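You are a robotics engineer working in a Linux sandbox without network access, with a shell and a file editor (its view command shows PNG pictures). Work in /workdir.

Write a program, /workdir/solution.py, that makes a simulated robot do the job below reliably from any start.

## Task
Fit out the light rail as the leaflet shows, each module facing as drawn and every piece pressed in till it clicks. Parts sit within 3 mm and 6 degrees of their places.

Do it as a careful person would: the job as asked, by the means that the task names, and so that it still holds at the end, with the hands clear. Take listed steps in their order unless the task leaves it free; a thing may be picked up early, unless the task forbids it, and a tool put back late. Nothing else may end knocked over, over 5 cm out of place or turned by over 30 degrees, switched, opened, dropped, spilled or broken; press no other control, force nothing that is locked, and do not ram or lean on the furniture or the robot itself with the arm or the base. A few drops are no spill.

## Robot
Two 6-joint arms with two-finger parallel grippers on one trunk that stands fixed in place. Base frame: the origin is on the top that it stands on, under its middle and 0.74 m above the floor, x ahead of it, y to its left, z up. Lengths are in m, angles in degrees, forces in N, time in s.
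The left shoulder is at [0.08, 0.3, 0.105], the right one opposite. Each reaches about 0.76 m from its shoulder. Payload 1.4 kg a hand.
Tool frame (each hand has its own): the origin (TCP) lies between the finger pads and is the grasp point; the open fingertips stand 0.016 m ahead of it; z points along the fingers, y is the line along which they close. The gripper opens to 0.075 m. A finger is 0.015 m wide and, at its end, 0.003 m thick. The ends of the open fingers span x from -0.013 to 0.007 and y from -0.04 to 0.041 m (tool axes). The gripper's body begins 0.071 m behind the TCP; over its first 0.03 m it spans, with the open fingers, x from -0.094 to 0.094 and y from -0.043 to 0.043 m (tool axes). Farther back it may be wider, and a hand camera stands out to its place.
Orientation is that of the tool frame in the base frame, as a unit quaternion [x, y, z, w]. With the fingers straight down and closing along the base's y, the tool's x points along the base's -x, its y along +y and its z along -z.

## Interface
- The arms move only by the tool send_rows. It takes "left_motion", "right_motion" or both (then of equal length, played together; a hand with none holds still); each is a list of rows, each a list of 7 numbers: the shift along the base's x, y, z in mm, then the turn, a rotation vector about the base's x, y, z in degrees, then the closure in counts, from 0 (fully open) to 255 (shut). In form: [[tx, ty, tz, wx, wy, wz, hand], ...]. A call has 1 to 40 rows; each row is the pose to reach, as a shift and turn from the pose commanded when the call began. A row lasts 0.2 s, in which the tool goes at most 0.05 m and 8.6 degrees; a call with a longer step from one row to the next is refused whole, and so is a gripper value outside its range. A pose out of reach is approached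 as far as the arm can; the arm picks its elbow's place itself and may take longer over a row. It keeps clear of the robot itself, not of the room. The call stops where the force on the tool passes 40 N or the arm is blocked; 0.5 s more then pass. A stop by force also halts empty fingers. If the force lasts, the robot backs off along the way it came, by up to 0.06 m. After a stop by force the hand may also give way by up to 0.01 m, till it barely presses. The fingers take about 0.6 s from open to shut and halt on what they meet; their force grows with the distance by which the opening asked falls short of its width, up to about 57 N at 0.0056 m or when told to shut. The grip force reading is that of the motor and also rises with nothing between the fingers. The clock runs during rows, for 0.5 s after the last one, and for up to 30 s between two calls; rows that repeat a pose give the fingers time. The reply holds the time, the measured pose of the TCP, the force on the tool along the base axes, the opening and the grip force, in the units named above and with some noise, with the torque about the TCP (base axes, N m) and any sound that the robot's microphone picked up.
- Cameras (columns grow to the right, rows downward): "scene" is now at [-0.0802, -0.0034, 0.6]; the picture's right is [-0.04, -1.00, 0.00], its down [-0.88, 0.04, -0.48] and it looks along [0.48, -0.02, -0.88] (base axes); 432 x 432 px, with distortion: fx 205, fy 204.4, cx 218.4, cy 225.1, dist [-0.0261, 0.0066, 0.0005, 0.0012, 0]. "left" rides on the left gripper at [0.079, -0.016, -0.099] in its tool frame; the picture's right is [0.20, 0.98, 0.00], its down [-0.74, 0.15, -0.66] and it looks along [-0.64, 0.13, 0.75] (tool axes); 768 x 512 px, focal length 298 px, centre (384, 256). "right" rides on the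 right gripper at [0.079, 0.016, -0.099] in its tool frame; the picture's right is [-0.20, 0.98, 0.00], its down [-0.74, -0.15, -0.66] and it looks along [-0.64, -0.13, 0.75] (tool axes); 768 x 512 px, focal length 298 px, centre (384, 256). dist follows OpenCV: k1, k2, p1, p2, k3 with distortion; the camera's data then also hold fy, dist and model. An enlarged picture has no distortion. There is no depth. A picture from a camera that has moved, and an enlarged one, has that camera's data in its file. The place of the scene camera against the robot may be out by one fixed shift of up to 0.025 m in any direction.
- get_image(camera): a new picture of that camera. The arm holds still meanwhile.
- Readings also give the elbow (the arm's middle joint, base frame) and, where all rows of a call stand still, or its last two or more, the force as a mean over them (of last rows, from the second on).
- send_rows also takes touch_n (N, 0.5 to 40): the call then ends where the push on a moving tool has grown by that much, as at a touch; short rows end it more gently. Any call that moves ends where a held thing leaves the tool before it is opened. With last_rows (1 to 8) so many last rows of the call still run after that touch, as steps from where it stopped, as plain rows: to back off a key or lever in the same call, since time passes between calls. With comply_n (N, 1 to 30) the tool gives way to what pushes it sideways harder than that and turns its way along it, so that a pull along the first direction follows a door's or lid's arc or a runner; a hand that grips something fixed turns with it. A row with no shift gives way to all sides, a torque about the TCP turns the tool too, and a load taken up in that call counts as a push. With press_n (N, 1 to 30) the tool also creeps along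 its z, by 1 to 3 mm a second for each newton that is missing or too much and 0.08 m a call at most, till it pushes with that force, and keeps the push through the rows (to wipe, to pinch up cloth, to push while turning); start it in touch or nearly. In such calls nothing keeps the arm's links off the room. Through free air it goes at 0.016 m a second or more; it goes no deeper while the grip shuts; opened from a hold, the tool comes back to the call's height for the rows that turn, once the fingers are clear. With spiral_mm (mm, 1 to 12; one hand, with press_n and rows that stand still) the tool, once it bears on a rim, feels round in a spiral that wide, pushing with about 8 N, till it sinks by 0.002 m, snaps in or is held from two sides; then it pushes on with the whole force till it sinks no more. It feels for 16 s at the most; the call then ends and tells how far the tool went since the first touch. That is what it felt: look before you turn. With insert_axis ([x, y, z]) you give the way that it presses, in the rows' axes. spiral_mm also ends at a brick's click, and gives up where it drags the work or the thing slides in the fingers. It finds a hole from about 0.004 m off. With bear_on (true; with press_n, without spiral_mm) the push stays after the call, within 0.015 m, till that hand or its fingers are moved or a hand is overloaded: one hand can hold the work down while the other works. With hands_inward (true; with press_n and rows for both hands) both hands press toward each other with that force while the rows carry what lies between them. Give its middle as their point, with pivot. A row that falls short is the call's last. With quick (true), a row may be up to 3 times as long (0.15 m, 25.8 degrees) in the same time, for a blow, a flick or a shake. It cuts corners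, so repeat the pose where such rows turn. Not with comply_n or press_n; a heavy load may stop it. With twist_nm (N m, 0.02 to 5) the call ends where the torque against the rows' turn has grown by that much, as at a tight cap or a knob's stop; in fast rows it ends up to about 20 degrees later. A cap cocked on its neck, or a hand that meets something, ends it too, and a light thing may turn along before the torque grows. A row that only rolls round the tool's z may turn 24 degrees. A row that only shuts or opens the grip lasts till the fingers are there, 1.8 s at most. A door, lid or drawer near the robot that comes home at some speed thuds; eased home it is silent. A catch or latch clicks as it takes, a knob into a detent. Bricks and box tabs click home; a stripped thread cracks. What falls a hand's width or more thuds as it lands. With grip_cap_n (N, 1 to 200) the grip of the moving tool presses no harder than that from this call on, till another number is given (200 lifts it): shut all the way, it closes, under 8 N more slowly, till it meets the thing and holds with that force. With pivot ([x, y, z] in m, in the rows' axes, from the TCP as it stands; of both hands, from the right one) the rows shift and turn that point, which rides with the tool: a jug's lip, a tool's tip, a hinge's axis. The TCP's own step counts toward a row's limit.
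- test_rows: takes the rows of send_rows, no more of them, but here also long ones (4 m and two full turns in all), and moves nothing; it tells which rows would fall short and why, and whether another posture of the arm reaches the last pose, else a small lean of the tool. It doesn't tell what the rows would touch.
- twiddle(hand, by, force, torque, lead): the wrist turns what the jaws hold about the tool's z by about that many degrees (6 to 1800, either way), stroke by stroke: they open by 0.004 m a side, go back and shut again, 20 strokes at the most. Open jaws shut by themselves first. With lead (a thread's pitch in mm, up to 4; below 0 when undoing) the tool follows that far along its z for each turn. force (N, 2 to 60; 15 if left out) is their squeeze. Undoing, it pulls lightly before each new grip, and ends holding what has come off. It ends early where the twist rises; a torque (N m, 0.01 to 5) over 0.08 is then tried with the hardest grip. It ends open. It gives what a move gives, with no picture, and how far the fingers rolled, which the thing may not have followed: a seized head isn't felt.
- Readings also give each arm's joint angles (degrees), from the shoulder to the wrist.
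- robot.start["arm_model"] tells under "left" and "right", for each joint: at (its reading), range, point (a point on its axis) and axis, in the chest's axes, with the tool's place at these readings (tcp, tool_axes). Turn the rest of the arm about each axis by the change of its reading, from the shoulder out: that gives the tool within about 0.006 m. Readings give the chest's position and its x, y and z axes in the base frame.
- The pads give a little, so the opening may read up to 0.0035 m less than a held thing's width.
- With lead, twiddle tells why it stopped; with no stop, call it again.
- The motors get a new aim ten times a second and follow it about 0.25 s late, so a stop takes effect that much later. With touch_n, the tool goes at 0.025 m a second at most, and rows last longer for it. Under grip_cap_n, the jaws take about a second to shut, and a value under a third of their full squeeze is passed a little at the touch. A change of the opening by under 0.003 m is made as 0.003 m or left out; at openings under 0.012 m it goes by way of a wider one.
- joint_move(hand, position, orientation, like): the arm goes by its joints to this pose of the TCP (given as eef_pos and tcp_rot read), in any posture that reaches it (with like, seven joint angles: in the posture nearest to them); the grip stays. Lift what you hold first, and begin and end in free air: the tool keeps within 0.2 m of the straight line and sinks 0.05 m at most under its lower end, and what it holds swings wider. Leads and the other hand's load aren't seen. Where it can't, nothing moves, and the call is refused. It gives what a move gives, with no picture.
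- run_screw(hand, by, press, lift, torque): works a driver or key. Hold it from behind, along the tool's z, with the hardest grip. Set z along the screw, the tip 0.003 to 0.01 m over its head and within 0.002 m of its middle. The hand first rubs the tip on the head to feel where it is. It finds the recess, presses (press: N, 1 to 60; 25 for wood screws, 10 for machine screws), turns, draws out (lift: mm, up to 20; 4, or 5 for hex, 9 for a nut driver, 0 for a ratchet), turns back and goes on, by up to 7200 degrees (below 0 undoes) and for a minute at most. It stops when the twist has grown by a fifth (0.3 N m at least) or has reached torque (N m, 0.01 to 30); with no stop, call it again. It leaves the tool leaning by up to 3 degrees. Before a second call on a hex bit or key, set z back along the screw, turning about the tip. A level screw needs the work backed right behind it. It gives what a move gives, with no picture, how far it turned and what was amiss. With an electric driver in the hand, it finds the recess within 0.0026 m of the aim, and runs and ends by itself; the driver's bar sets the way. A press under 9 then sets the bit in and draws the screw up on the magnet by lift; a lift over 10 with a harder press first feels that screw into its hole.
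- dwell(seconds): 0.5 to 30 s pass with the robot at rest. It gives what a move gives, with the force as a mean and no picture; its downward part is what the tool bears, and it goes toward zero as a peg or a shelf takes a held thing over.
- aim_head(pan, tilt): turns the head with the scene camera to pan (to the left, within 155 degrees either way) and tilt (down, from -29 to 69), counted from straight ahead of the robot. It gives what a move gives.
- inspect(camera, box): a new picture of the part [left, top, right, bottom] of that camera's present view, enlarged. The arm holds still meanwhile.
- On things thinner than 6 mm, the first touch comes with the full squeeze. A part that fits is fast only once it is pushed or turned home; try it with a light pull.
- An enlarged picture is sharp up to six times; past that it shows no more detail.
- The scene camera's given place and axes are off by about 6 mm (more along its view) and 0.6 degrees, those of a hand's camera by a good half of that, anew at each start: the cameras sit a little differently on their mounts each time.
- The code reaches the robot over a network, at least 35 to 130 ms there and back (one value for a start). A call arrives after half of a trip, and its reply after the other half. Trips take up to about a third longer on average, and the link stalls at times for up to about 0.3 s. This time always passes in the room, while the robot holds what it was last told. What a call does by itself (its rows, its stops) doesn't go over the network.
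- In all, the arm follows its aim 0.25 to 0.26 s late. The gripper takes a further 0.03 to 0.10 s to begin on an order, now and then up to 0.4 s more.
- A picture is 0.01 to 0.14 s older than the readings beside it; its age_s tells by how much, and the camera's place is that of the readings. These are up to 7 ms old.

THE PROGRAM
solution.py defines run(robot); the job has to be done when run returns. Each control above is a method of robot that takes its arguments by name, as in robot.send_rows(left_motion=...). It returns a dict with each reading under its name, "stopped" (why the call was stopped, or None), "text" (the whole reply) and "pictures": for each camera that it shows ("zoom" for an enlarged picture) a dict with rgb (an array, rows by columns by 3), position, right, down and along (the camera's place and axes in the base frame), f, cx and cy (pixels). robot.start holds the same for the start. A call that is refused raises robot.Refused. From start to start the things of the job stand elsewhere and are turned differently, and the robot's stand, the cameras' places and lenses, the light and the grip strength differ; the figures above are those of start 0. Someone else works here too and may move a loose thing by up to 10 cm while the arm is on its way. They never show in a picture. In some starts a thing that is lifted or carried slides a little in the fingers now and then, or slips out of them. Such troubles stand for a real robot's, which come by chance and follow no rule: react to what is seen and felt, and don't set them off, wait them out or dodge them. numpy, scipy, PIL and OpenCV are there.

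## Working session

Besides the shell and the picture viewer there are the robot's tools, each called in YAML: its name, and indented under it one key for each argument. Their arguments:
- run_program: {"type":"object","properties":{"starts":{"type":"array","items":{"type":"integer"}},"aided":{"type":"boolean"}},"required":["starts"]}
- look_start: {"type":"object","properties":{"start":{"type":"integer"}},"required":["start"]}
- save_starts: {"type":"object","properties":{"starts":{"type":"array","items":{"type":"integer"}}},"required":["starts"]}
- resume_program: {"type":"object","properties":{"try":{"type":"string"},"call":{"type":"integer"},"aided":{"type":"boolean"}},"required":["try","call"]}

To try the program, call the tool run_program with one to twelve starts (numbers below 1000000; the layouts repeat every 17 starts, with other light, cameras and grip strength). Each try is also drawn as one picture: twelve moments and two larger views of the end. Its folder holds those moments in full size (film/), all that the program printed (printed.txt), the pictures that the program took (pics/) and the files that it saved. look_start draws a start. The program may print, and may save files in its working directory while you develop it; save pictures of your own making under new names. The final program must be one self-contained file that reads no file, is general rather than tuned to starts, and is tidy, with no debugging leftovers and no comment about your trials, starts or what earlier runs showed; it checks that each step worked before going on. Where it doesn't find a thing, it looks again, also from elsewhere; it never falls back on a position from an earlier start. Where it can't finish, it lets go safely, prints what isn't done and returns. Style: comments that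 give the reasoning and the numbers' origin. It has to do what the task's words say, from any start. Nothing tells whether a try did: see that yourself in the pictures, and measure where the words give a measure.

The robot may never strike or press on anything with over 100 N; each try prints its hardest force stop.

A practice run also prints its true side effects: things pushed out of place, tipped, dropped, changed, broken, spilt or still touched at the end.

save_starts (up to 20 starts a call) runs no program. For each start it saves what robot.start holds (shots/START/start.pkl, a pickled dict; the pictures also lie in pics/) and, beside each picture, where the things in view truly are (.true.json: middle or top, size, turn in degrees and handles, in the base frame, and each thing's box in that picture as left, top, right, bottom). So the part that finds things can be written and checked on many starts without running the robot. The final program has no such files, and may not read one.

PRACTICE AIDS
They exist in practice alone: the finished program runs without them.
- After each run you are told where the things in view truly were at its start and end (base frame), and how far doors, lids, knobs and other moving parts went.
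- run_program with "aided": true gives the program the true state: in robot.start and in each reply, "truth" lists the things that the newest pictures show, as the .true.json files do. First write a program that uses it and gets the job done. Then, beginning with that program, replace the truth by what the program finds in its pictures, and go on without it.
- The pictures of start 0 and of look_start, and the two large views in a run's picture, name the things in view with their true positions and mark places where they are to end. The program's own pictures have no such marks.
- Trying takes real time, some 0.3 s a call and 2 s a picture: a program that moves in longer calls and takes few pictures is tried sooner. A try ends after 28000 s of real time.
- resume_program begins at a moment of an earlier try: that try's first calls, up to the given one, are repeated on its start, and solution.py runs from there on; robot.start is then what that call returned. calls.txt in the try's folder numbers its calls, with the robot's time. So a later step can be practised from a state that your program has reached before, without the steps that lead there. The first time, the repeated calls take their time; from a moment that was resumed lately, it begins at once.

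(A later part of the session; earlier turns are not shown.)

```bash
cd /workdir && sed -n 190,297p src/b_things.py; cat src/g_find.py src/h_room.py
```

```text
    def boxes(self, T):
        body = (T @ shift(z=WALL_TOP / 2), np.array([RAIL_END, WALL_OUT, WALL_TOP / 2]))
        feet = [(T @ shift(x, 0, 0.003), np.array([0.01, 0.043, 0.003])) for x in (-0.124, 0.124)]
        return [body] + feet


class Leaflet:
    name, colour = "leaflet", None
    up = BOARD_TOP - BOARD_FOOT
    board = pose(turn(0, -heading(up[[2, 1]])), (BOARD_FOOT + BOARD_TOP) / 2)

    def __init__(self):
        self.spot = None

    def edges(self, eye):
        e = Edges()
        for s, middle in ((-1, BOARD_FOOT), (1, BOARD_TOP)):
            across = s * BOARD_HALF * X
            e.add(line(middle - across, middle + across, 40), X, s * unit(self.up), "pale", 0.005)
            e.add(line(BOARD_FOOT + across, BOARD_TOP + across, 30), unit(self.up), s * X, "pale", 0.005)
            e.add(line(BOARD_FOOT + across, across - BOARD_FOOT, 20), Y, s * X, "pale", 0.005)
        e.add(line(-BOARD_HALF * X, BOARD_HALF * X, 40) - BOARD_FOOT, X, Y, "pale", 0.005)
        return e

    def screens(self, T):
        return self.boxes(T)[:1]

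    def boxes(self, T):
        """The board, and the stand behind it as steps under the board."""
        boxes = [(T @ self.board, np.array([BOARD_HALF, 0.004, norm(self.up) / 2]))]
        for share in (0.05, 0.45, 0.85):
            _, front, top = BOARD_FOOT + share * self.up
            half = np.array([BOARD_HALF, (-BOARD_FOOT[1] - front) / 2, top / 2])
            boxes.append((T @ shift(0, front + half[1], half[2]), half))
        return boxes


# ------------------------------------------------------------------ the robot's own shape
# Taken from pictures of the hand and the trunk. A finger is a wedge; each of its sections gives
# z, the least and the greatest x, and the thickness, in the tool's frame.

TIP = 0.016
FINGER = np.array([[TIP, -0.006, 0.006, 0.003], [0.0, -0.017, 0.007, 0.006],
                   [-0.025, -0.042, 0.008, 0.013], [-0.049, -0.088, 0.009, 0.026],
                   [-0.062, -0.094, 0.009, 0.030]])
PALM = np.array([[x, y, z] for x in (-0.094, 0.009) for y in (-0.047, 0.047)
                 for z in (-0.062, -0.085)])
FULL_OPENING = 0.075


class Fingers:
    """The outline of the fingers' ends as the hand's camera has it, fitted to many pictures."""
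    name, colour = "fingers", None

    def __init__(self, opening):
        self.opening = opening

    def edges(self, eye):
        e = Edges()
        for ends, out, n in (([(5.9, 3.2, 14), (6.9, 6.7, -10)], Y, 12),       # the back
                             ([(5.9, 0.5, 16.2), (5.9, 2, 16.2)], Z, 2),       # the tip
                             ([(4.4, 0, 16), (-5, 0, 16)], Z, 6),              # the pad's end
                             ([(-8.7, 0, 12), (-21.9, 0, -4)], -X, 8)):        # its slanted side
            for mirror in ([1, 1, 1], [1, -1, 1]):
                a, b = (np.array(ends) / 1000 + self.opening / 2 * Y) * mirror
                e.add(line(a, b, n), unit(b - a), out * mirror, "dark", 0.0012)
        return e

    def screens(self, T):
        return []


def balls(points, radius):
    return np.c_[points, np.full(len(points), radius)]


def placed(T, some):
    radii = np.broadcast_to(some[:, 3:], T.shape[:-2] + (len(some), 1))
    return np.concatenate([apply(T, some[:, :3]), radii], -1)


def hand_balls(side, opening):
    """The hand as balls (x, y, z, radius) in the tool's frame: fingers first, then its bulk."""
    fingers = []
    for z in (0.0145, 0.009, 0.002, -0.008, -0.02, -0.035, -0.056):
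        low, high, thick = (np.interp(-z, -FINGER[:, 0], FINGER[:, k]) for k in (1, 2, 3))
        radius = min(thick / 2, 0.008)
        for x in np.linspace(low + radius, high - radius, 3):
            fingers += [(x, s * (opening / 2 + thick - radius), z, radius) for s in (-1, 1)]
    y = -0.018 * SIDE[side]
    bulk = [balls([(x, y, -0.076) for x in (-0.082, -0.044, -0.006) for y in (-0.034, 0, 0.034)],
                  0.015),
            balls(line((-0.044, 0, -0.085), (-0.044, 0, -0.19), 3), 0.034),
            balls(line((-0.015, 0, -0.115), (0.08, y, -0.11), 4), 0.009),
            balls([(0.088, y, -0.11)], 0.017)]
    return np.array(fingers), np.vstack(bulk)


LINK_BALLS = [balls(line((0, 0, 0.02), (0, 0, 0.24), 10), 0.029 + 0.011 * np.linspace(-1, 1, 10) ** 2),
              np.vstack([balls([(0, 0, 0), (0.02, 0, 0.05)], 0.055),
                         balls(line((0.04, 0, 0.06), (0.27, 0, 0.06), 5), 0.043)]),
              balls([(0.04, 0, -0.03), (0.045, 0, -0.074), (0.075, 0, -0.074)], 0.037)]
TRUNK_BALLS = np.vstack([balls([(0, 0, 0.012)], 0.058), balls([(0, 0, 0.07)], 0.045),
                         balls(line((0, 0, 0.09), (-0.16, 0, 0.56), 16), 0.026)])
FOOT_BALLS = balls(line((0, 0, 0), (0.015, 0, 0.13), 3), 0.052)
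FOOT_PLATE = np.array([0.04, 0.102, 0.008])
FOOT_GUARD = np.array([0.033, 0.11, 0.064])       # the robot itself keeps its hand out of this box
# ------------------------------------------------------------------ finding things anywhere

CELL = 0.005
GRID = np.stack(np.broadcast_arrays(np.arange(-0.35, 0.95, CELL)[:, None],
                                    np.arange(-0.95, 0.95, CELL), 0.0), -1)
REACH = np.min([norm(GRID - foot[:3, 3]) for foot in FEET.values()], 0)     # from the nearer arm's foot


def from_above(pictures, colour, height):
    """A colour's map, laid on a level plane; not a number where no picture shows that plane."""
    maps = np.array([picture.read(colour, GRID + height * Z) for picture in pictures])
    seen = np.isfinite(maps).sum(0)
    return (np.nansum(maps, 0) / np.where(seen, seen, np.nan)).astype(np.float32)


def on_grid(grid_map, P):
    return sample(grid_map, (P[..., 1::-1] - GRID[0, 0, 1::-1]) / CELL)


def smoothed(grid_map, size):
    return cv2.blur(np.nan_to_num(grid_map), (round(size / CELL),) * 2)


def bench_map(pictures):
    """1 on the bench top, which is convex. The thin blue legs of other benches are left out."""
    blue = (smoothed(from_above(pictures, "bench", 0), 0.06) > 0.85).astype(np.uint8)
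    _, labels, stats, _ = cv2.connectedComponentsWithStats(cv2.dilate(blue, np.ones((33, 33))))
    top = cv2.dilate(blue * (labels == 1 + np.argmax(stats[1:, cv2.CC_STAT_AREA])), np.ones((9, 9)))
    return cv2.fillConvexPoly(np.zeros(blue.shape, np.float32), cv2.convexHull(cv2.findNonZero(top)), 1)


def guess_leaflet(pictures):
    """The pose at which the board and its foot cover the most paper and the least bench and floor."""
    draw = np.random.default_rng(0)
    views = []
    for picture in pictures:
        uv = draw.uniform(1, len(picture.rgb) - 2, (2500, 2))
        rays = np.c_[(uv - picture.centre) / picture.f, np.ones(len(uv))] @ picture.T[:3, :3].T
        r, g, b = sample(picture.rgb, uv).T
        views.append((picture.eye, rays, sample(picture.map("bench"), uv), b / (r + 5),
                      (np.minimum(r, g) > 80) & (g > 0.8 * r)))
    # The floor is a yellower white than the paper, and there is more of it.
    floor = np.nanmedian(np.concatenate([tint[bright & (bench < 0.1)] for _, _, bench, tint, bright in views]))
    worths = [np.nan_to_num(bright * (1 - bench) * (2 * ramp(tint / floor, 1.08, 1.2) - 1) - bench)
              for _, _, bench, tint, bright in views]
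    sheets = (Leaflet.board @ pose(turn(0, 90)), norm(Leaflet.up) / 2), (np.eye(4), -BOARD_FOOT[1])

    def score(poses, _=None, step=1):
        total = 0
        for (eye, rays, *_), worth in zip(views, worths):
            k = np.flatnonzero(abs(worth) > 0.3)[::step]
            hit = False
            for sheet, half in sheets:
                T = inv(poses @ sheet).astype(np.float32)
                start, way = apply(T, eye[None].astype(np.float32)), T[:, :3, :3] @ rays[k].T.astype(np.float32)
                far = -start[..., 2] / (way[:, 2] + 1e-9)
                hit = hit | ((far > 0) & (abs(start[..., 0] + far * way[:, 0]) < BOARD_HALF)
                             & (abs(start[..., 1] + far * way[:, 1]) < half))
            total += step * (hit @ worth[k])
        return total

    spots = GRID[::9, ::9].reshape(-1, 3)
    spots = spots[on_grid(smoothed(from_above(pictures, "bench", 0), 0.5), spots) > 0.05]
    tried = []
    for yaw in range(0, 360, 15):
        poses = flat(spots[:, 0], spots[:, 1], yaw)
        scores = score(poses, step=6)
        tried.append((scores.max(), poses[np.argmax(scores)]))
    tried.sort(key=lambda entry: -entry[0])
    found = np.array([evolve(lambda poses, _: score(poses, step=2) / 4, T, variance([25, 25, 6], [0.01, 0.01, 7]), variance(60, 25))
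                      for _, T in tried[:8]])
    scores = score(found)
    trace(2, "leaflet", floor, [(round(s), round(heading(T[:3, 0]))) for s, T in zip(scores, found)])
    return found[np.argmax(scores)] if scores.max() > 40 else None


def guess_rail(pictures, rail, bench_top, blockers):
    """First a strip of copper and white with bench on both sides, then the pattern along it."""
    copper, white, bench = (from_above(pictures, c, FLOOR) for c in ("copper", "white", "bench"))
    copper, white = smoothed(copper, 0.02), smoothed(white, 0.02)
    strip = np.sqrt(np.minimum(copper, 0.25) * white) * ramp(smoothed(bench, 0.12), 0.1, 0.3)
    strip *= smoothed(bench_top, 0.07) > 0.99        # in warm light, the floor beside the bench has both colours
    seeds = GRID.reshape(-1, 3)[np.argsort(-strip.ravel())[:240:4]]
    poses = flat(seeds[:, :1], seeds[:, 1:2], np.arange(0, 180, 2)).reshape(-1, 1, 4, 4)
    poses = (poses @ pose(t=np.outer(np.arange(-0.18, 0.19, 0.03), X))).reshape(-1, 4, 4)
    middle = apply(poses, line(-0.19 * X, 0.19 * X, 16))
    score = np.nansum(on_grid(strip, middle) - 0.3 * on_grid(bench, middle), 1)
    T = poses[np.argmax(score)]
    views = [(picture, visible_edges(rail, T, picture, blockers)) for picture in pictures]
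    views = [view for view in views if likeness(*view, T[None])[1][0] > 20]

    def match(poses, progress):
        blur = round(1.2 * (1 - progress))
        return sum(likeness(*view, poses, blur)[0] for view in views)

    # The camera's unknown height shows as a shift of the rail along the line of sight.
    ray = T[:3, 3] - pictures[0].eye
    found = [evolve(match, T @ shift(x) @ pose(t=T[:3, :3].T @ ray / ray[2] * z),
                    variance([15, 4, 2], [0.2, 0.2, 1.2]), variance(3, 1))
             for x in (-0.04, 0, 0.04) for z in (-0.02, 0, 0.02)] if views else []
    if not found:
        return None
    found = np.array(found)
    trace(2, "rail", score.max(), match(found, 1))
    return found[np.argmax(match(found, 1))]


def blobs(pictures, part, known):
    """Middles of patches of the part's colour and size that have bench all around them, the
    likeliest first, each with the picture that shows it. Known things count neither way."""
    ring = (abs(norm(np.mgrid[-13:14, -13:14].T) * CELL - 0.056) < 0.008).astype(np.float32)
    found = []
    for picture in pictures:
        covered = np.zeros_like(picture.hidden)
        for T, half in known:
            picture.fill_box(covered, T, half + 0.003)
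        uv = picture.pixels(GRID + 0.015 * Z)
        colour, bench = (sample(np.where(covered, np.nan, picture.map(c)), uv) for c in (part.colour, "bench"))
        around, seen = (cv2.filter2D(np.nan_to_num(m), -1, ring / ring.sum()) for m in (bench, 1 + 0 * bench))
        score = smoothed(colour, 0.025 if part.is_cap else 0.045) * ramp(around / (seen + 0.08), 0.45, 0.85)
        peaks = (score == cv2.dilate(score, np.ones((7, 7)))) & (score > 0.1) & (REACH < 0.8)
        found += [(value, point + 0.015 * Z, picture) for value, point in zip(score[peaks], GRID[peaks])]
    kept = []
    for value, point, picture in sorted(found, key=lambda entry: -entry[0]):
        if all(norm(point - other) > 0.03 for other, *_ in kept):
            kept.append((point, picture, value))
    return kept


def match_part(picture, part, faces, middle, blockers, radius=0.012):
    """The best of the poses in which the part can lie near there, and how well it matches (0 to 1)."""
    steps = np.linspace(-radius, radius, 7)
    offsets = pose(t=np.stack(np.broadcast_arrays(steps[:, None], steps, 0), -1).reshape(-1, 3))
    blur = round(0.0015 * picture.f / norm(middle - picture.eye))
    tried = []
    for face in faces:
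        for yaw in range(0, 180 if part.is_cap else 360, 15):
            T = part.resting(face, *middle[:2], yaw)
            edges = visible_edges(part, T, picture, blockers)
            total, count = likeness(picture, edges, offsets @ T, blur)
            tried.append(((total / (count + 15)).max(), (offsets @ T)[np.argmax(total / (count + 15))], face))
    results = []
    for _ in range(4 + len(faces)):
        _, T, face = max(tried, key=lambda entry: entry[0])
        tried = [entry for entry in tried if norm(gap(entry[1], T)[3:]) > np.radians(35)] or tried
        cover = variance(abs(face.T @ [3, 3, 1]), abs(face.T @ [0.3, 0.3, 8]))
        fit = Fit([picture], part, search(picture, part, T, cover, blockers), cover, blockers)
        total, count = likeness(picture, visible_edges(part, fit.T, picture, blockers), fit.T[None])
        quality = fit.share * total[0] / (count[0] + 15)
        if face is not part.faces()[0]:         # then the face that is up is a plain one
            up = face.T @ Z * part.half + np.mgrid[-2:3, -2:3, :1].reshape(3, -1).T @ face * part.half / 3
            quality *= 0.9 * (1 - np.nanmean(np.r_[0, 1 - picture.read(part.colour, apply(fit.T, up))]))
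        results.append((quality, part.laid_flat(fit.T)))
    trace(2, "match", part.name, [(round(float(v), 2), round(heading(T[:3, 1]))) for v, T in results])
    return max(results, key=lambda result: result[0])
# ------------------------------------------------------------------ keeping clear

def box_distance(P, T, half):
    beyond = abs(apply(inv(T), P)) - half
    return norm(np.maximum(beyond, 0)) + np.minimum(beyond.max(-1), 0)


def ball_distance(some, others):
    P, Q = some[..., :3], np.swapaxes(others[..., :3], -1, -2)
    squares = (P ** 2).sum(-1)[..., None] - 2 * P @ Q + (Q ** 2).sum(-2)[..., None, :]
    return (np.sqrt(abs(squares)) - others[..., None, :, 3]).min(-1, initial=1)


def padded_hand(side, opening):
    """With a margin: 1.5 mm for the fingers, 4 mm for the bulk, whose place is less well known."""
    fingers, bulk = hand_balls(side, opening)
    return np.vstack([bulk + [0, 0, 0, 0.004], fingers + [0, 0, 0, 0.0015]])


class Room:
    """All that one arm has to keep clear of while the other is parked, but for some things."""

    def __init__(self, world, arm, *but):
        self.arm, self.foot, self.bench = arm, arm.foot, world.bench
        self.boxes = world.boxes(*but) + [(each.foot, FOOT_PLATE) for each in world.arms]
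        other = world.other(arm)
        self.balls = np.vstack([TRUNK_BALLS + [0, 0, 0, 0.005],
                                other.balls(other.parked, FULL_OPENING) + [0, 0, 0, 0.015]])

    def clearance(self, q, opening, load=None, bench=True):
        """Metres to spare in each posture of a stack. A load is given as balls in the tool's frame."""
        frames, hand = arm_frames(self.foot, q), padded_hand(self.arm.side, opening)
        hand = placed(frames[-1], hand if load is None else np.vstack([hand, load]))
        links = [placed(T, some + [0, 0, 0, 0.002]) for T, some in zip(frames, LINK_BALLS)]
        body = np.concatenate([hand, *links], 1)
        points = body[..., :3].reshape(-1, 3)
        near = points[:, 2] + (0 if bench else 1)
        for T, half in self.boxes:
            k = norm(points - T[:3, 3]) < norm(half) + 0.09
            near[k] = np.minimum(near[k], box_distance(points[k], T, half))
        others = self.balls[(abs(self.balls[:, :3] - np.clip(self.balls[:, :3], points.min(0), points.max(0)))
                             < 0.12).all(1)]
        near = np.minimum(near.reshape(body.shape[:2]), ball_distance(body, others))
        foot = np.broadcast_to(placed(self.foot, FOOT_BALLS), (len(q), 3, 4))
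        own = np.minimum(ball_distance(hand, np.concatenate([links[0][:, ::2], foot], 1)),
                         box_distance(hand[..., :3], self.foot, FOOT_GUARD)) - hand[..., 3]
        return np.minimum((near - body[..., 3]).min(1), own.min(1))

    def route(self, start, goal, opening, load=None):
        """Corners of a way in joint space, or None. Either end may first draw up toward the parked
        posture. The way should be short and keep 30 mm clear, since a moving arm cuts corners;
        a load should stay over the bench."""
        def drawn_up(q):
            return [q + share * [0, 1, 1, 1, 1, 0] * (PARKED - q) for share in np.array([0, 0.15, 0.3, 0.6, 1])[:, None]]

        def leg(a, b):
            q = np.linspace(a, b, 2 + int(abs(b - a).max() / 2.5))
            spare = self.clearance(q, opening, load)
            risk = 10 * ramp(spare, 0.03, 0) ** 2
            if load is not None:
                risk += 10 * (1 - np.nan_to_num(on_grid(self.bench, forward(self.foot, q)[:, :3, 3])))
            return abs(b - a).max() * (1 + risk.mean()) if spare.min() > least else np.inf

        least = min(0.004, self.clearance(np.array([start, goal]), opening, load).min() - 0.002)
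        firsts, lasts = drawn_up(start), drawn_up(goal)
        draw = np.random.default_rng(0)
        for _ in range(6):
            firsts = [(cost, q) for q in firsts if (cost := leg(start, q)) < np.inf][:8]
            lasts = [(cost, q) for q in lasts if (cost := leg(q, goal)) < np.inf][:8]
            ways = [(a + b + leg(p, q), [p, q, goal]) for a, p in firsts for b, q in lasts]
            cost, corners = min(ways, key=lambda way: way[0], default=(np.inf, None))
            if cost < np.inf:
                return corners
            # Round the trunk or the leaflet, other corners are needed.
            firsts, lasts = (np.clip(drawn_up(q)[1] + [25, 15, 15, 20, 15, 25] * draw.normal(size=(30, 6)),
                                     LOWEST + 5, HIGHEST - 5) for q in (start, goal))
        return None
```

```bash
cd /workdir && cat src/i_plan.py src/l_job.py
```

```text
# ------------------------------------------------------------------ choosing grasps
# The wrist rolls only 118 degrees each way, the hand can tilt only so far before it meets the
# bench, and each arm reaches only part of it. So a part may have to be put down and taken anew:
# to turn it, to stand it up, to fetch it nearer or to pass it to the other arm.

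PAD = 0.008           # the middle of the pads, ahead of the TCP
INSET = 0.004         # how far inside a part's edge that middle goes: the tips then clear the rail
SHALLOW = 0.001       # the same for a far part's corner: with the tilt that this allows, 1 cm more reach
SPARE = 0.016         # opening beyond a part's width
SEAT_SPARE = 0.008    # the same for letting go in the rail, beside which others may lie
HOVER = 0.05


class Grasps:
    """All the ways to take a part: the tool's poses in its frame, and the widths held. If the part
    is in a hand, that grasp comes last."""

    def __init__(self, part):
        poses, costs, up = [], [], part.spot.T[2, :3]
        for k in range(3 if part.is_cap else 2):          # never across a module's button
            u, v, across = np.eye(3)[[k - 2, k - 1, k]]
            for out in (a * u + b * v for a in (-1, 0, 1) for b in (-1, 0, 1) if a or b):
                # A corner is a poorer hold than the middle of an edge. At the limit of reach it may
                # have to be taken by its very end, or askew, which the closing jaws put right.
                corner = norm(out) > 1
                ways = [(tilt, 0, INSET, 0.4 * corner) for tilt in range(-50, 51, 5)]
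                if corner and out @ up > 0.9 and isinstance(part.spot, Spot):
                    ways += [(tilt, *way, 1.2) for tilt in (-7, -5, -3, 3, 5, 7)
                             for way in ((0, SHALLOW), (-8, INSET), (8, INSET))]
                for tilt, skew, inset, cost in ways:
                    z, askew = turn(k, tilt) @ unit(-out), nudge(np.r_[0, 0, 0, np.radians(skew) * up])[:3, :3]
                    poses += [pose(askew @ np.c_[np.cross(y, z), y, z], out * (part.half - inset)) @ shift(z=-PAD)
                              for y in (across, -across)]
                    costs += [cost + 0.2 * (k != 1)] * 2
        if isinstance(part.spot, Hold):
            poses.append(inv(part.spot.in_tool()))
            costs.append(0.4)
        self.poses, self.costs = np.array(poses), np.array(costs)
        across, pads = abs(self.poses[:, :3, 1]).round(), apply(self.poses, [PAD * Z])[:, 0]
        self.widths = 2 * across @ part.half
        self.openings = np.minimum(self.widths + SPARE, FULL_OPENING)
        # To be pressed straight in, it has to be held across its width, at the middle of its top.
        self.seats = ((across[:, 1] == 1) & (abs(pads[:, 0]) < part.half[0] / 2) & (pads[:, 2] > 0)
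                      & (-self.poses[:, 2, 2] > np.cos(np.radians(38))))


def hover(T, straight_up=False):
    """The pose from which a tool pose is approached: half way between above and behind it."""
    way = Z if straight_up else unit(Z - T[..., :3, 2])
    return pose(T[..., :3, :3], T[..., :3, 3] + HOVER * way)


def tightness(spare):
    return np.where(spare > 0, 1.5 * ramp(spare, 0.01, 0) ** 2, np.inf)


def bench_costs(T):
    """What speaks against these tool poses anywhere on the bench: tilt, and nearness to its top."""
    hand = placed(T, padded_hand("left", 0.05))
    spare = np.where(abs(T[:, 2, 1]) < 0.6, (hand[..., 2] - hand[..., 3]).min(-1), 0)
    return tightness(spare - 0.002) + np.arccos(np.clip(-T[:, 2, 2], -1, 1)) ** 2


def reach_costs(arm, T, least, straight_up=False):
    """What speaks against them for an arm: joints near their limits, and a nearly straight elbow,
    with which a millimetre of reach is degrees of the joints and their play is hard to foresee."""
    q = inverse(arm.foot, T)
    left = np.minimum(arm.slack(q), arm.slack(inverse(arm.foot, hover(T, straight_up))))
    return np.where(left > least, ramp(left, 22, 0) ** 2 + 3 * ramp(q[..., 2], 55, 21) ** 2, np.inf)


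class Move:
    """One carry: an arm takes the part by a grasp and brings it to its seat or to a pose."""

    def __init__(self, planner, column, goal, seats, cost):
        a, g = divmod(column, len(planner.grasps.poses))
        self.part, self.arm = planner.part, planner.world.arms[a]
        self.grasp, self.width = planner.grasps.poses[g], planner.grasps.widths[g]
        self.opening, self.goal, self.seats, self.cost = planner.grasps.openings[g], goal, seats, cost


class Planner:
    """Costs are tables with a row for each arm and a column for each grasp."""

    def __init__(self, world, part, *ignored):
        self.world, self.part, self.grasps = world, part, Grasps(part)
        self.rooms = [Room(world, arm, part, *ignored) for arm in world.arms]

    def checked(self, T, least, allowed=True, seated=False):
        """The costs of having the tool at the poses T, one for each grasp, with all that is near.
        Every joint has to stay so many degrees from its limits."""
        table = np.tile(np.where(allowed, bench_costs(T), np.inf), (2, 1))
        openings = self.grasps.widths + SEAT_SPARE if seated else self.grasps.openings
        for side, tool in self.part.failures:
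            off = gap(tool, T)
            table[list(SIDE).index(side)] += 1.6 * (norm(off[:, :3]) < 0.03) * ramp(norm(off[:, 3:]), 0.5, 0)
        for costs, room in zip(table, self.rooms):
            k = costs < np.inf
            costs[k] += reach_costs(room.arm, T[k], least, seated)
            for opening in set(openings):
                k = (costs < np.inf) & (openings == opening)
                if k.any():
                    low, high = T[k], hover(T[k], seated)
                    q = inverse(room.foot, np.vstack([low, low + (high - low) / 3, high]))
                    costs[k] += tightness(room.clearance(q, opening, bench=False).reshape(3, -1).min(0))
        return table

    def seat_costs(self):
        """A cap goes in either way round."""
        seat = self.world.rail.spot.T @ self.part.seat()
        self.seats = np.array([seat, seat @ pose(turn(2, 180))][:1 + self.part.is_cap])
        return np.array([self.checked(seat @ self.grasps.poses, 5, self.grasps.seats, True)
                         for seat in self.seats])

    def set_down(self, face):
        """For each grasp, the part's pose when it is let go to lie on this face, and the cost of
        its lean. Where the hand would meet the bench, the part stands on an edge and tips over
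        by half the angle at most from which it would fall the other way."""
        part, G = self.part, self.grasps.poses
        poses, costs = np.tile(part.resting(face, 0, 0, 0), (len(G), 1, 1)), np.full(len(G), np.inf)
        axis, leans = G[:, :3, 1] @ face.T, np.full(len(G), np.inf)
        tipping = np.degrees(np.arctan2(abs(np.cross(axis, Z) @ face) @ part.half, abs(face[2]) @ part.half))
        for lean in (24, -24, 16, -16, 8, -8, 0):
            R = Rotation.from_rotvec(lean * axis, degrees=True).as_matrix() @ face
            T = pose(R, np.outer(part.lowest(R), Z))
            cost = bench_costs(T @ G) + (abs(lean) / 16)
            k = (cost < costs) & (abs(axis[:, 2]) < 0.1) & (abs(lean) <= tipping / 2)
            poses[k], costs[k], leans[k] = T[k], cost[k], abs(lean) / 16
        return poses, costs, leans

    def free_spots(self):
        points = GRID[::12, ::12].reshape(-1, 3)
        points = points[on_grid(smoothed(self.world.bench, 0.14), points) > 0.95]
        reach = on_grid(REACH.astype(np.float32), points)
        points = points[(reach > 0.17) & (reach < 0.52) & (norm(points) > 0.13)]
        for T, half in self.rooms[0].boxes:
            points = points[box_distance(points + 0.02 * Z, T, half) > 0.055]
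        return points

    def take_costs(self):
        spot = self.part.spot
        if isinstance(spot, Hold):
            table = np.full((2, len(self.grasps.poses)), np.inf)
            table[self.world.arms.index(spot.arm), -1] = 0
            return table
        return self.checked(spot.T @ self.grasps.poses, 1) + self.grasps.costs

    def plan(self):
        """The first move of the cheapest way to the part's seat, or None."""
        take, seating = self.take_costs(), self.seat_costs()
        direct = (take + seating).reshape(len(seating), -1)
        if direct.min() > 3.5 and take.min() < np.inf and seating.min() < np.inf:
            move = self.by_way_of_bench(take, seating.min(0))
            if move and move.cost < direct.min():
                return move
        seat, column = np.unravel_index(np.argmin(direct), direct.shape)
        return Move(self, column, self.seats[seat], True, direct.min()) if direct.min() < np.inf else None

    def by_way_of_bench(self, take, seating):
        """Value iteration over the free spots. They are first costed by reach alone; only those on
        the best way are checked against what is near, until that way holds up."""
        part, grasps, points = self.part, self.grasps, self.free_spots()
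        if not len(points):
            return None
        up = part.spot.T[2, :3]
        # Nothing is laid on its top, which would press a module's button.
        faces = [UPRIGHT] + [face for face in (*ON_END, *ON_SIDE) if face[2] @ up > 0.4 or up[2] < -0.4]
        spots = flat(points[:, :1], points[:, 1:2], np.arange(0, 360, 30)).reshape(-1, 1, 4, 4)
        stations, puts, takes = [], [], []
        for face in faces:
            leaning, costs, leans = self.set_down(face)
            stations += [(spot[0], leaning, leans) for spot in spots]
            put = np.full((len(spots), 2, len(costs)), np.inf, np.float32)
            k = np.flatnonzero(costs < np.inf)
            for a, room in enumerate(self.rooms):
                near = np.flatnonzero(norm(spots[:, 0, :3, 3] - room.foot[:3, 3]) < 0.58)
                put[near[:, None], a, k] = costs[k] + reach_costs(room.arm, spots[near] @ (leaning @ grasps.poses)[k], 7)
            puts.append(put + 2.3)
            takes.append(put + np.where(leans == 0, grasps.costs + 0.3, np.inf))
        puts, takes, verified = np.vstack(puts), np.vstack(takes), set()
        useful = ((takes < np.inf).any(0) | (take < np.inf)).ravel()
        puts, takes = (table.reshape(len(stations), -1)[:, useful] for table in (puts, takes))
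        take, columns = take.ravel()[useful], np.flatnonzero(useful)
        for _ in range(150):
            holding, lying_costs = [seating.ravel()[useful]], []
            for _ in range(4):
                lying_costs.append((takes + holding[-1]).min(1))
                holding.append((puts + lying_costs[-1][:, None]).min(0))
                if min((take + costs).min() for costs in holding[1:]) < 3 * len(holding):
                    break
            stops = 1 + np.argmin([(take + costs).min() for costs in holding[1:]])
            first = g = np.argmin(take + holding[stops])
            cost, way = take[g] + holding[stops][g], []
            if cost == np.inf:
                return None
            for n in reversed(range(stops)):
                way.append(np.argmin(puts[:, g] + lying_costs[n]))
                g = np.argmin(takes[way[-1]] + holding[n])
            if verified.issuperset(way):
                spot, leaning, _ = stations[way[0]]
                trace(2, "way", stops, len(verified), round(cost, 1))
                return Move(self, columns[first], spot @ leaning[columns[first] % len(leaning)], False, cost)
            for s in set(way) - verified:
                spot, leaning, leans = stations[s]
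                put = self.checked(spot @ leaning @ grasps.poses, 7, leans < np.inf) + leans
                puts[s] = put.ravel()[useful] + 2
                takes[s] = (put + np.where(leans == 0, grasps.costs, np.inf)).ravel()[useful]
                verified.add(s)
        return None
# ------------------------------------------------------------------ the job

ATTEMPTS = 30                 # carries and setbacks for one part; a cap needs up to four carries


class Job:
    def __init__(self, world):
        self.world = world
        self.pushes_left = 2      # of the leaflet: its middle then ends within 4 cm and 18 degrees

    def fit(self, part):
        """Works on a part till it is in the rail, and tells whether it is."""
        for _ in range(ATTEMPTS):
            try:
                self.advance(part)
            except Setback as setback:
                print(f"{part.name}: {setback}")
                self.recover()
            if part.in_rail is not None:
                return True
        return False

    def advance(self, part):
        """One carry: of the part, of one that is in its way, or of what is still in a hand."""
        world = self.world
        held = next(filter(None, map(world.held, world.arms)), None)
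        if not held:
            # Any part that has gone astray may lie in the way, so each gets one search at once.
            for lost in world.missing():
                if lost is part or not lost.sought:
                    world.refind(lost)
            move = self.choose(part) if part.top_known or world.find_top(part) else self.aside(part)
            trace(1, "PLAN", move.part.name, move.arm.side, move.seats, round(move.cost, 1), "tilt", tilt(move.part.spot.T @ move.grasp), tilt(move.goal @ move.grasp), "elbow", inverse(move.arm.foot, np.array([move.part.spot.T, move.goal]) @ move.grasp)[:, 2].round())
            self.attempt(self.take, move, move.part.spot.T)
            held = move.part
        move = (held is part and part.top_known and Planner(world, held).plan()) or self.aside(held)
        trace(1, "HELD", move.seats, round(move.cost, 1), move.goal[:3, 3] * 1000, tilt(move.goal @ move.grasp))
        self.attempt(self.insert if move.seats else self.put_down, move, move.goal)

    @staticmethod
    def attempt(step, move, where):
        """A step that fails stays on the part's list, so that the next plan is another one."""
        move.part.failures.append((move.arm.side, where @ move.grasp))
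        step(move)
        move.part.failures.pop()

    def choose(self, part):
        """The next move for a part; or for a loose one, if there is no way without moving that."""
        world = self.world
        move = Planner(world, part).plan()
        if move:
            return move
        seat = (world.rail.spot.T @ part.seat())[:3, 3]
        loose = [other for other in world.parts if other.spot and other is not part]
        loose.sort(key=lambda other: min(norm(other.spot.T[:3, 3] - at) for at in (seat, part.spot.T[:3, 3])))
        for others in ([*loose[:1]], loose[1:2], loose[:2], loose[:3]):
            if others and Planner(world, part, *others).plan():
                return self.aside(others[0])
        if self.pushes_left and Planner(world, part, world.leaflet, *loose[:3]).plan():
            self.push_leaflet()
            return self.choose(part)
        # It may have been seen wrongly, or from too far off to tell whether it is within reach.
        picture = world.view(part.spot.T[:3, 3], 0.15)
        if picture:
            world.confirm(picture, part)
            world.confirm_way(picture, part)
        else:
            world.lose(part)
        raise Setback("no grasp leads to its seat")

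    def push_leaflet(self):
        """With shut fingers, low on the board, pushes back the end that is nearest to an arm. Such a
        stand turns about a point 0.1 m beyond its middle, here by 9 degrees for 45 mm at the fingers."""
        world, leaflet, before = self.world, self.world.leaflet, self.world.leaflet.spot.T
        arm, end = min(itertools.product(world.arms, (-1, 1)),
                       key=lambda pair: norm(apply(before, pair[1] * BOARD_HALF * X) - pair[0].foot[:3, 3]))
        after = before @ shift(-0.1 * end) @ pose(turn(2, 9 * end)) @ shift(0.1 * end)
        turns = np.array([turn(0, lean) @ turn(2, roll) @ DOWN for lean in (0, 15, 30) for roll in range(0, 360, 30)])
        touching = pose(turns, BOARD_FOOT + 0.13 * leaflet.up + 0.18 * end * X) @ shift(z=-TIP)
        starts = before @ shift(y=-0.035) @ touching
        q, last = inverse(arm.foot, starts), inverse(arm.foot, after @ touching)
        k = np.flatnonzero(np.minimum(arm.slack(q), arm.slack(last)) > 5)
        spare = Room(world, arm).clearance(q[k], 0) if len(k) else np.zeros(1)
        trace(1, "push", arm.side, k, spare * 1000)
        if spare.max() < 0.005:
            raise Setback("the leaflet is in the way and can't be reached")
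        k = k[np.argmax(spare)]
        arm.grip(0)
        world.go(arm, q[k])
        self.pushes_left -= 1
        leaflet.spot = Spot(world.estimate, after, 10, 3)
        arm.glide(after @ touching[k], mm=4, learn=False)
        arm.withdraw(starts[k])
        world.sight(world.look(arm), leaflet, frame=Leaflet.board)
        world.park(arm)
        world.sight(world.masked(world.head.look_at(after[:3, 3], 0.25)), leaflet, frame=Leaflet.board)
        trace(1, "pushed", gap(before, after), gap(before, leaflet.spot.T))

    def aside(self, part):
        """A move to a free spot of the bench, from which the part can be taken well."""
        planner = Planner(self.world, part)
        move = planner.by_way_of_bench(planner.take_costs(), np.zeros((2, len(planner.grasps.poses))))
        if not move:
            raise Setback(f"the {part.name} can't be moved aside")
        return move

    def take(self, move):
        world, arm, part = self.world, move.arm, move.part
        arm.grip(move.opening)
        world.go(arm, arm.solve(hover(part.spot.T @ move.grasp)))
        world.estimate.loosen(part.spot.index, spread(1, 1)[part.spot.free])
        picture = world.look(arm)
        world.confirm(picture, part)
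        world.confirm_way(picture, part)
        world.confirm_around(picture, part.spot.T[:3, 3], part)
        target = part.spot.T @ move.grasp
        if arm.slack(inverse(arm.foot, target)) < 0:
            raise Setback("seen from close by, that grasp is out of reach")
        arm.glide(target + (hover(target) - target) / 2)
        world.confirm(world.look(arm), part)
        arm.glide(part.spot.T @ move.grasp)
        for tolerance in (0.0013, 0.0015, 0.002, 0.0025, 0.003, None):
            world.sight(world.look(arm), part)
            miss = (arm.tool - part.spot.T @ move.grasp)[:3, 3]
            trace(1, "take", miss * 1000)
            if tolerance is None:
                raise Setback("the fingers don't get round it")
            # A stretched arm is less exact, and its slanted fingers have more of the part to hold.
            if norm(miss * [0.6, 0.6, 1]) < tolerance + 0.002 * ramp(arm.q[2], 60, 30):
                break
            arm.poise(part.spot.T @ move.grasp)
        arm.grip(0)
        trace(1, "grip", arm.opening, arm.reading("grasp_force"))
        # The pads give, so the opening reads a little less than the width.
        if not -0.004 < arm.opening - move.width < 0.002:
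            arm.grip(move.opening)
            raise Setback("the fingers didn't close on it")
        part.spot = Hold(arm, inv(arm.tool) @ part.spot.T)
        arm.withdraw(hover(arm.tool))
        self.check_hold(arm, part)

    def check_hold(self, arm, part):
        """Sees how the part sits in the fingers, and gives the picture."""
        picture = self.world.look(arm)
        before = part.spot.in_tool()  #DEV
        if not self.world.sight(picture, part):
            raise Setback("it isn't seen in the fingers")
        trace(1 if norm(gap(before, part.spot.in_tool())[:3]) > 0.001 else 2, "hold", gap(before, part.spot.in_tool()))
        return picture

    def put_down(self, move):
        world, arm, part = self.world, move.arm, move.part
        world.go(arm, arm.solve(hover(move.goal @ move.grasp)))
        picture = world.look(arm)
        world.sight(picture, part)
        world.confirm_around(picture, move.goal[:3, 3])
        goal = move.goal @ inv(part.spot.in_tool())
        arm.glide(shift(z=0.006) @ goal)
        # The bench's height is known to some 3 mm; so much too low presses with 3 N at the most.
        arm.glide(shift(z=-0.003) @ goal, mm=3, learn=False)
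        left = arm.tool[2, 3] - goal[2, 3]
        if left > 0.002:
            arm.glide(shift(z=-0.003 - min(left, 0.006)) @ goal, mm=3, learn=False)
        trace(1, "put", left * 1000, gap(pose(t=goal[:3, 3]), pose(t=arm.tool[:3, 3])))
        arm.relax()
        T = part.laid_flat(part.spot.T)
        arm.grip(move.opening)
        part.spot = Spot(world.estimate, T, 4, 4)
        arm.withdraw(hover(arm.tool))
        world.confirm(world.look(arm), part)

    def insert(self, move):
        world, arm, part = self.world, move.arm, move.part
        seat = inv(world.rail.spot.T) @ move.goal

        def above(height):
            return shift(z=height) @ world.rail.spot.T @ seat @ inv(part.spot.in_tool())

        def miss():
            """Looks how far the part is from its seat. Close to it, little of the rail may show."""
            world.sight(self.check_hold(arm, part), world.rail, frame=part.seat())
            off = gap(world.rail.spot.T @ seat, part.spot.T)
            trace(1, "miss", off)
            return off

        world.go(arm, arm.solve(above(HOVER)))
        picture = self.check_hold(arm, part)
        if not world.sight(picture, world.rail, frame=part.seat()):
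            raise Setback("the rail isn't seen")
        world.confirm_around(picture, move.goal[:3, 3])
        for _ in range(3):
            arm.glide(above(0.036))
            if norm(miss()[:2]) < 0.002:
                break
        arm.glide(above(0.013))
        # The slot takes a part that is up to 1.4 mm off.
        for tolerance in np.linspace(0.0007, 0.0013, 7):
            arm.poise(above(0.0115))
            off = miss()
            if max(abs(off[0]) + part.half[1] * abs(off[5]), abs(off[1]) + part.half[0] * abs(off[5])) < tolerance:
                break
        middle, world.link.clicked = part.spot.in_tool()[:3, 3], False
        arm.sink(above(0.0035))
        arm.push(middle, 4)
        off = miss()
        if not world.link.clicked and (off[2] > 0.0078 or abs(off[0]) > 0.002):       # the walls are 9 mm high
            raise Setback("it didn't enter its slot")
        # The force grows slowly, to 36 N, so that the part snaps in with no more than it needs.
        with contextlib.suppress(Setback):
            for _ in range(8):
                if not world.link.clicked:
                    arm.push(middle, 4)
                    trace(1, "press", world.link.clicked, arm.reading("ft_force"), gap(world.rail.spot.T @ seat, part.spot.T))
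        arm.relax()
        if not world.link.clicked and miss()[2] > 0.0015:
            raise Setback("it didn't snap in")
        arm.grip(move.width + SEAT_SPARE)
        part.spot, part.in_rail = None, seat
        arm.withdraw(hover(arm.tool, True))

    def recover(self):
        """Brings each hand clear of the things, and notes what it has lost."""
        for arm in self.world.arms:
            part = self.world.held(arm)
            if part and arm.opening < 2 * part.half.min() - 0.005:
                self.world.lose(part)
            if arm.tool[2, 3] < 0.065:
                with contextlib.suppress(Setback):
                    arm.relax()
                    arm.withdraw(hover(arm.tool, True))
```

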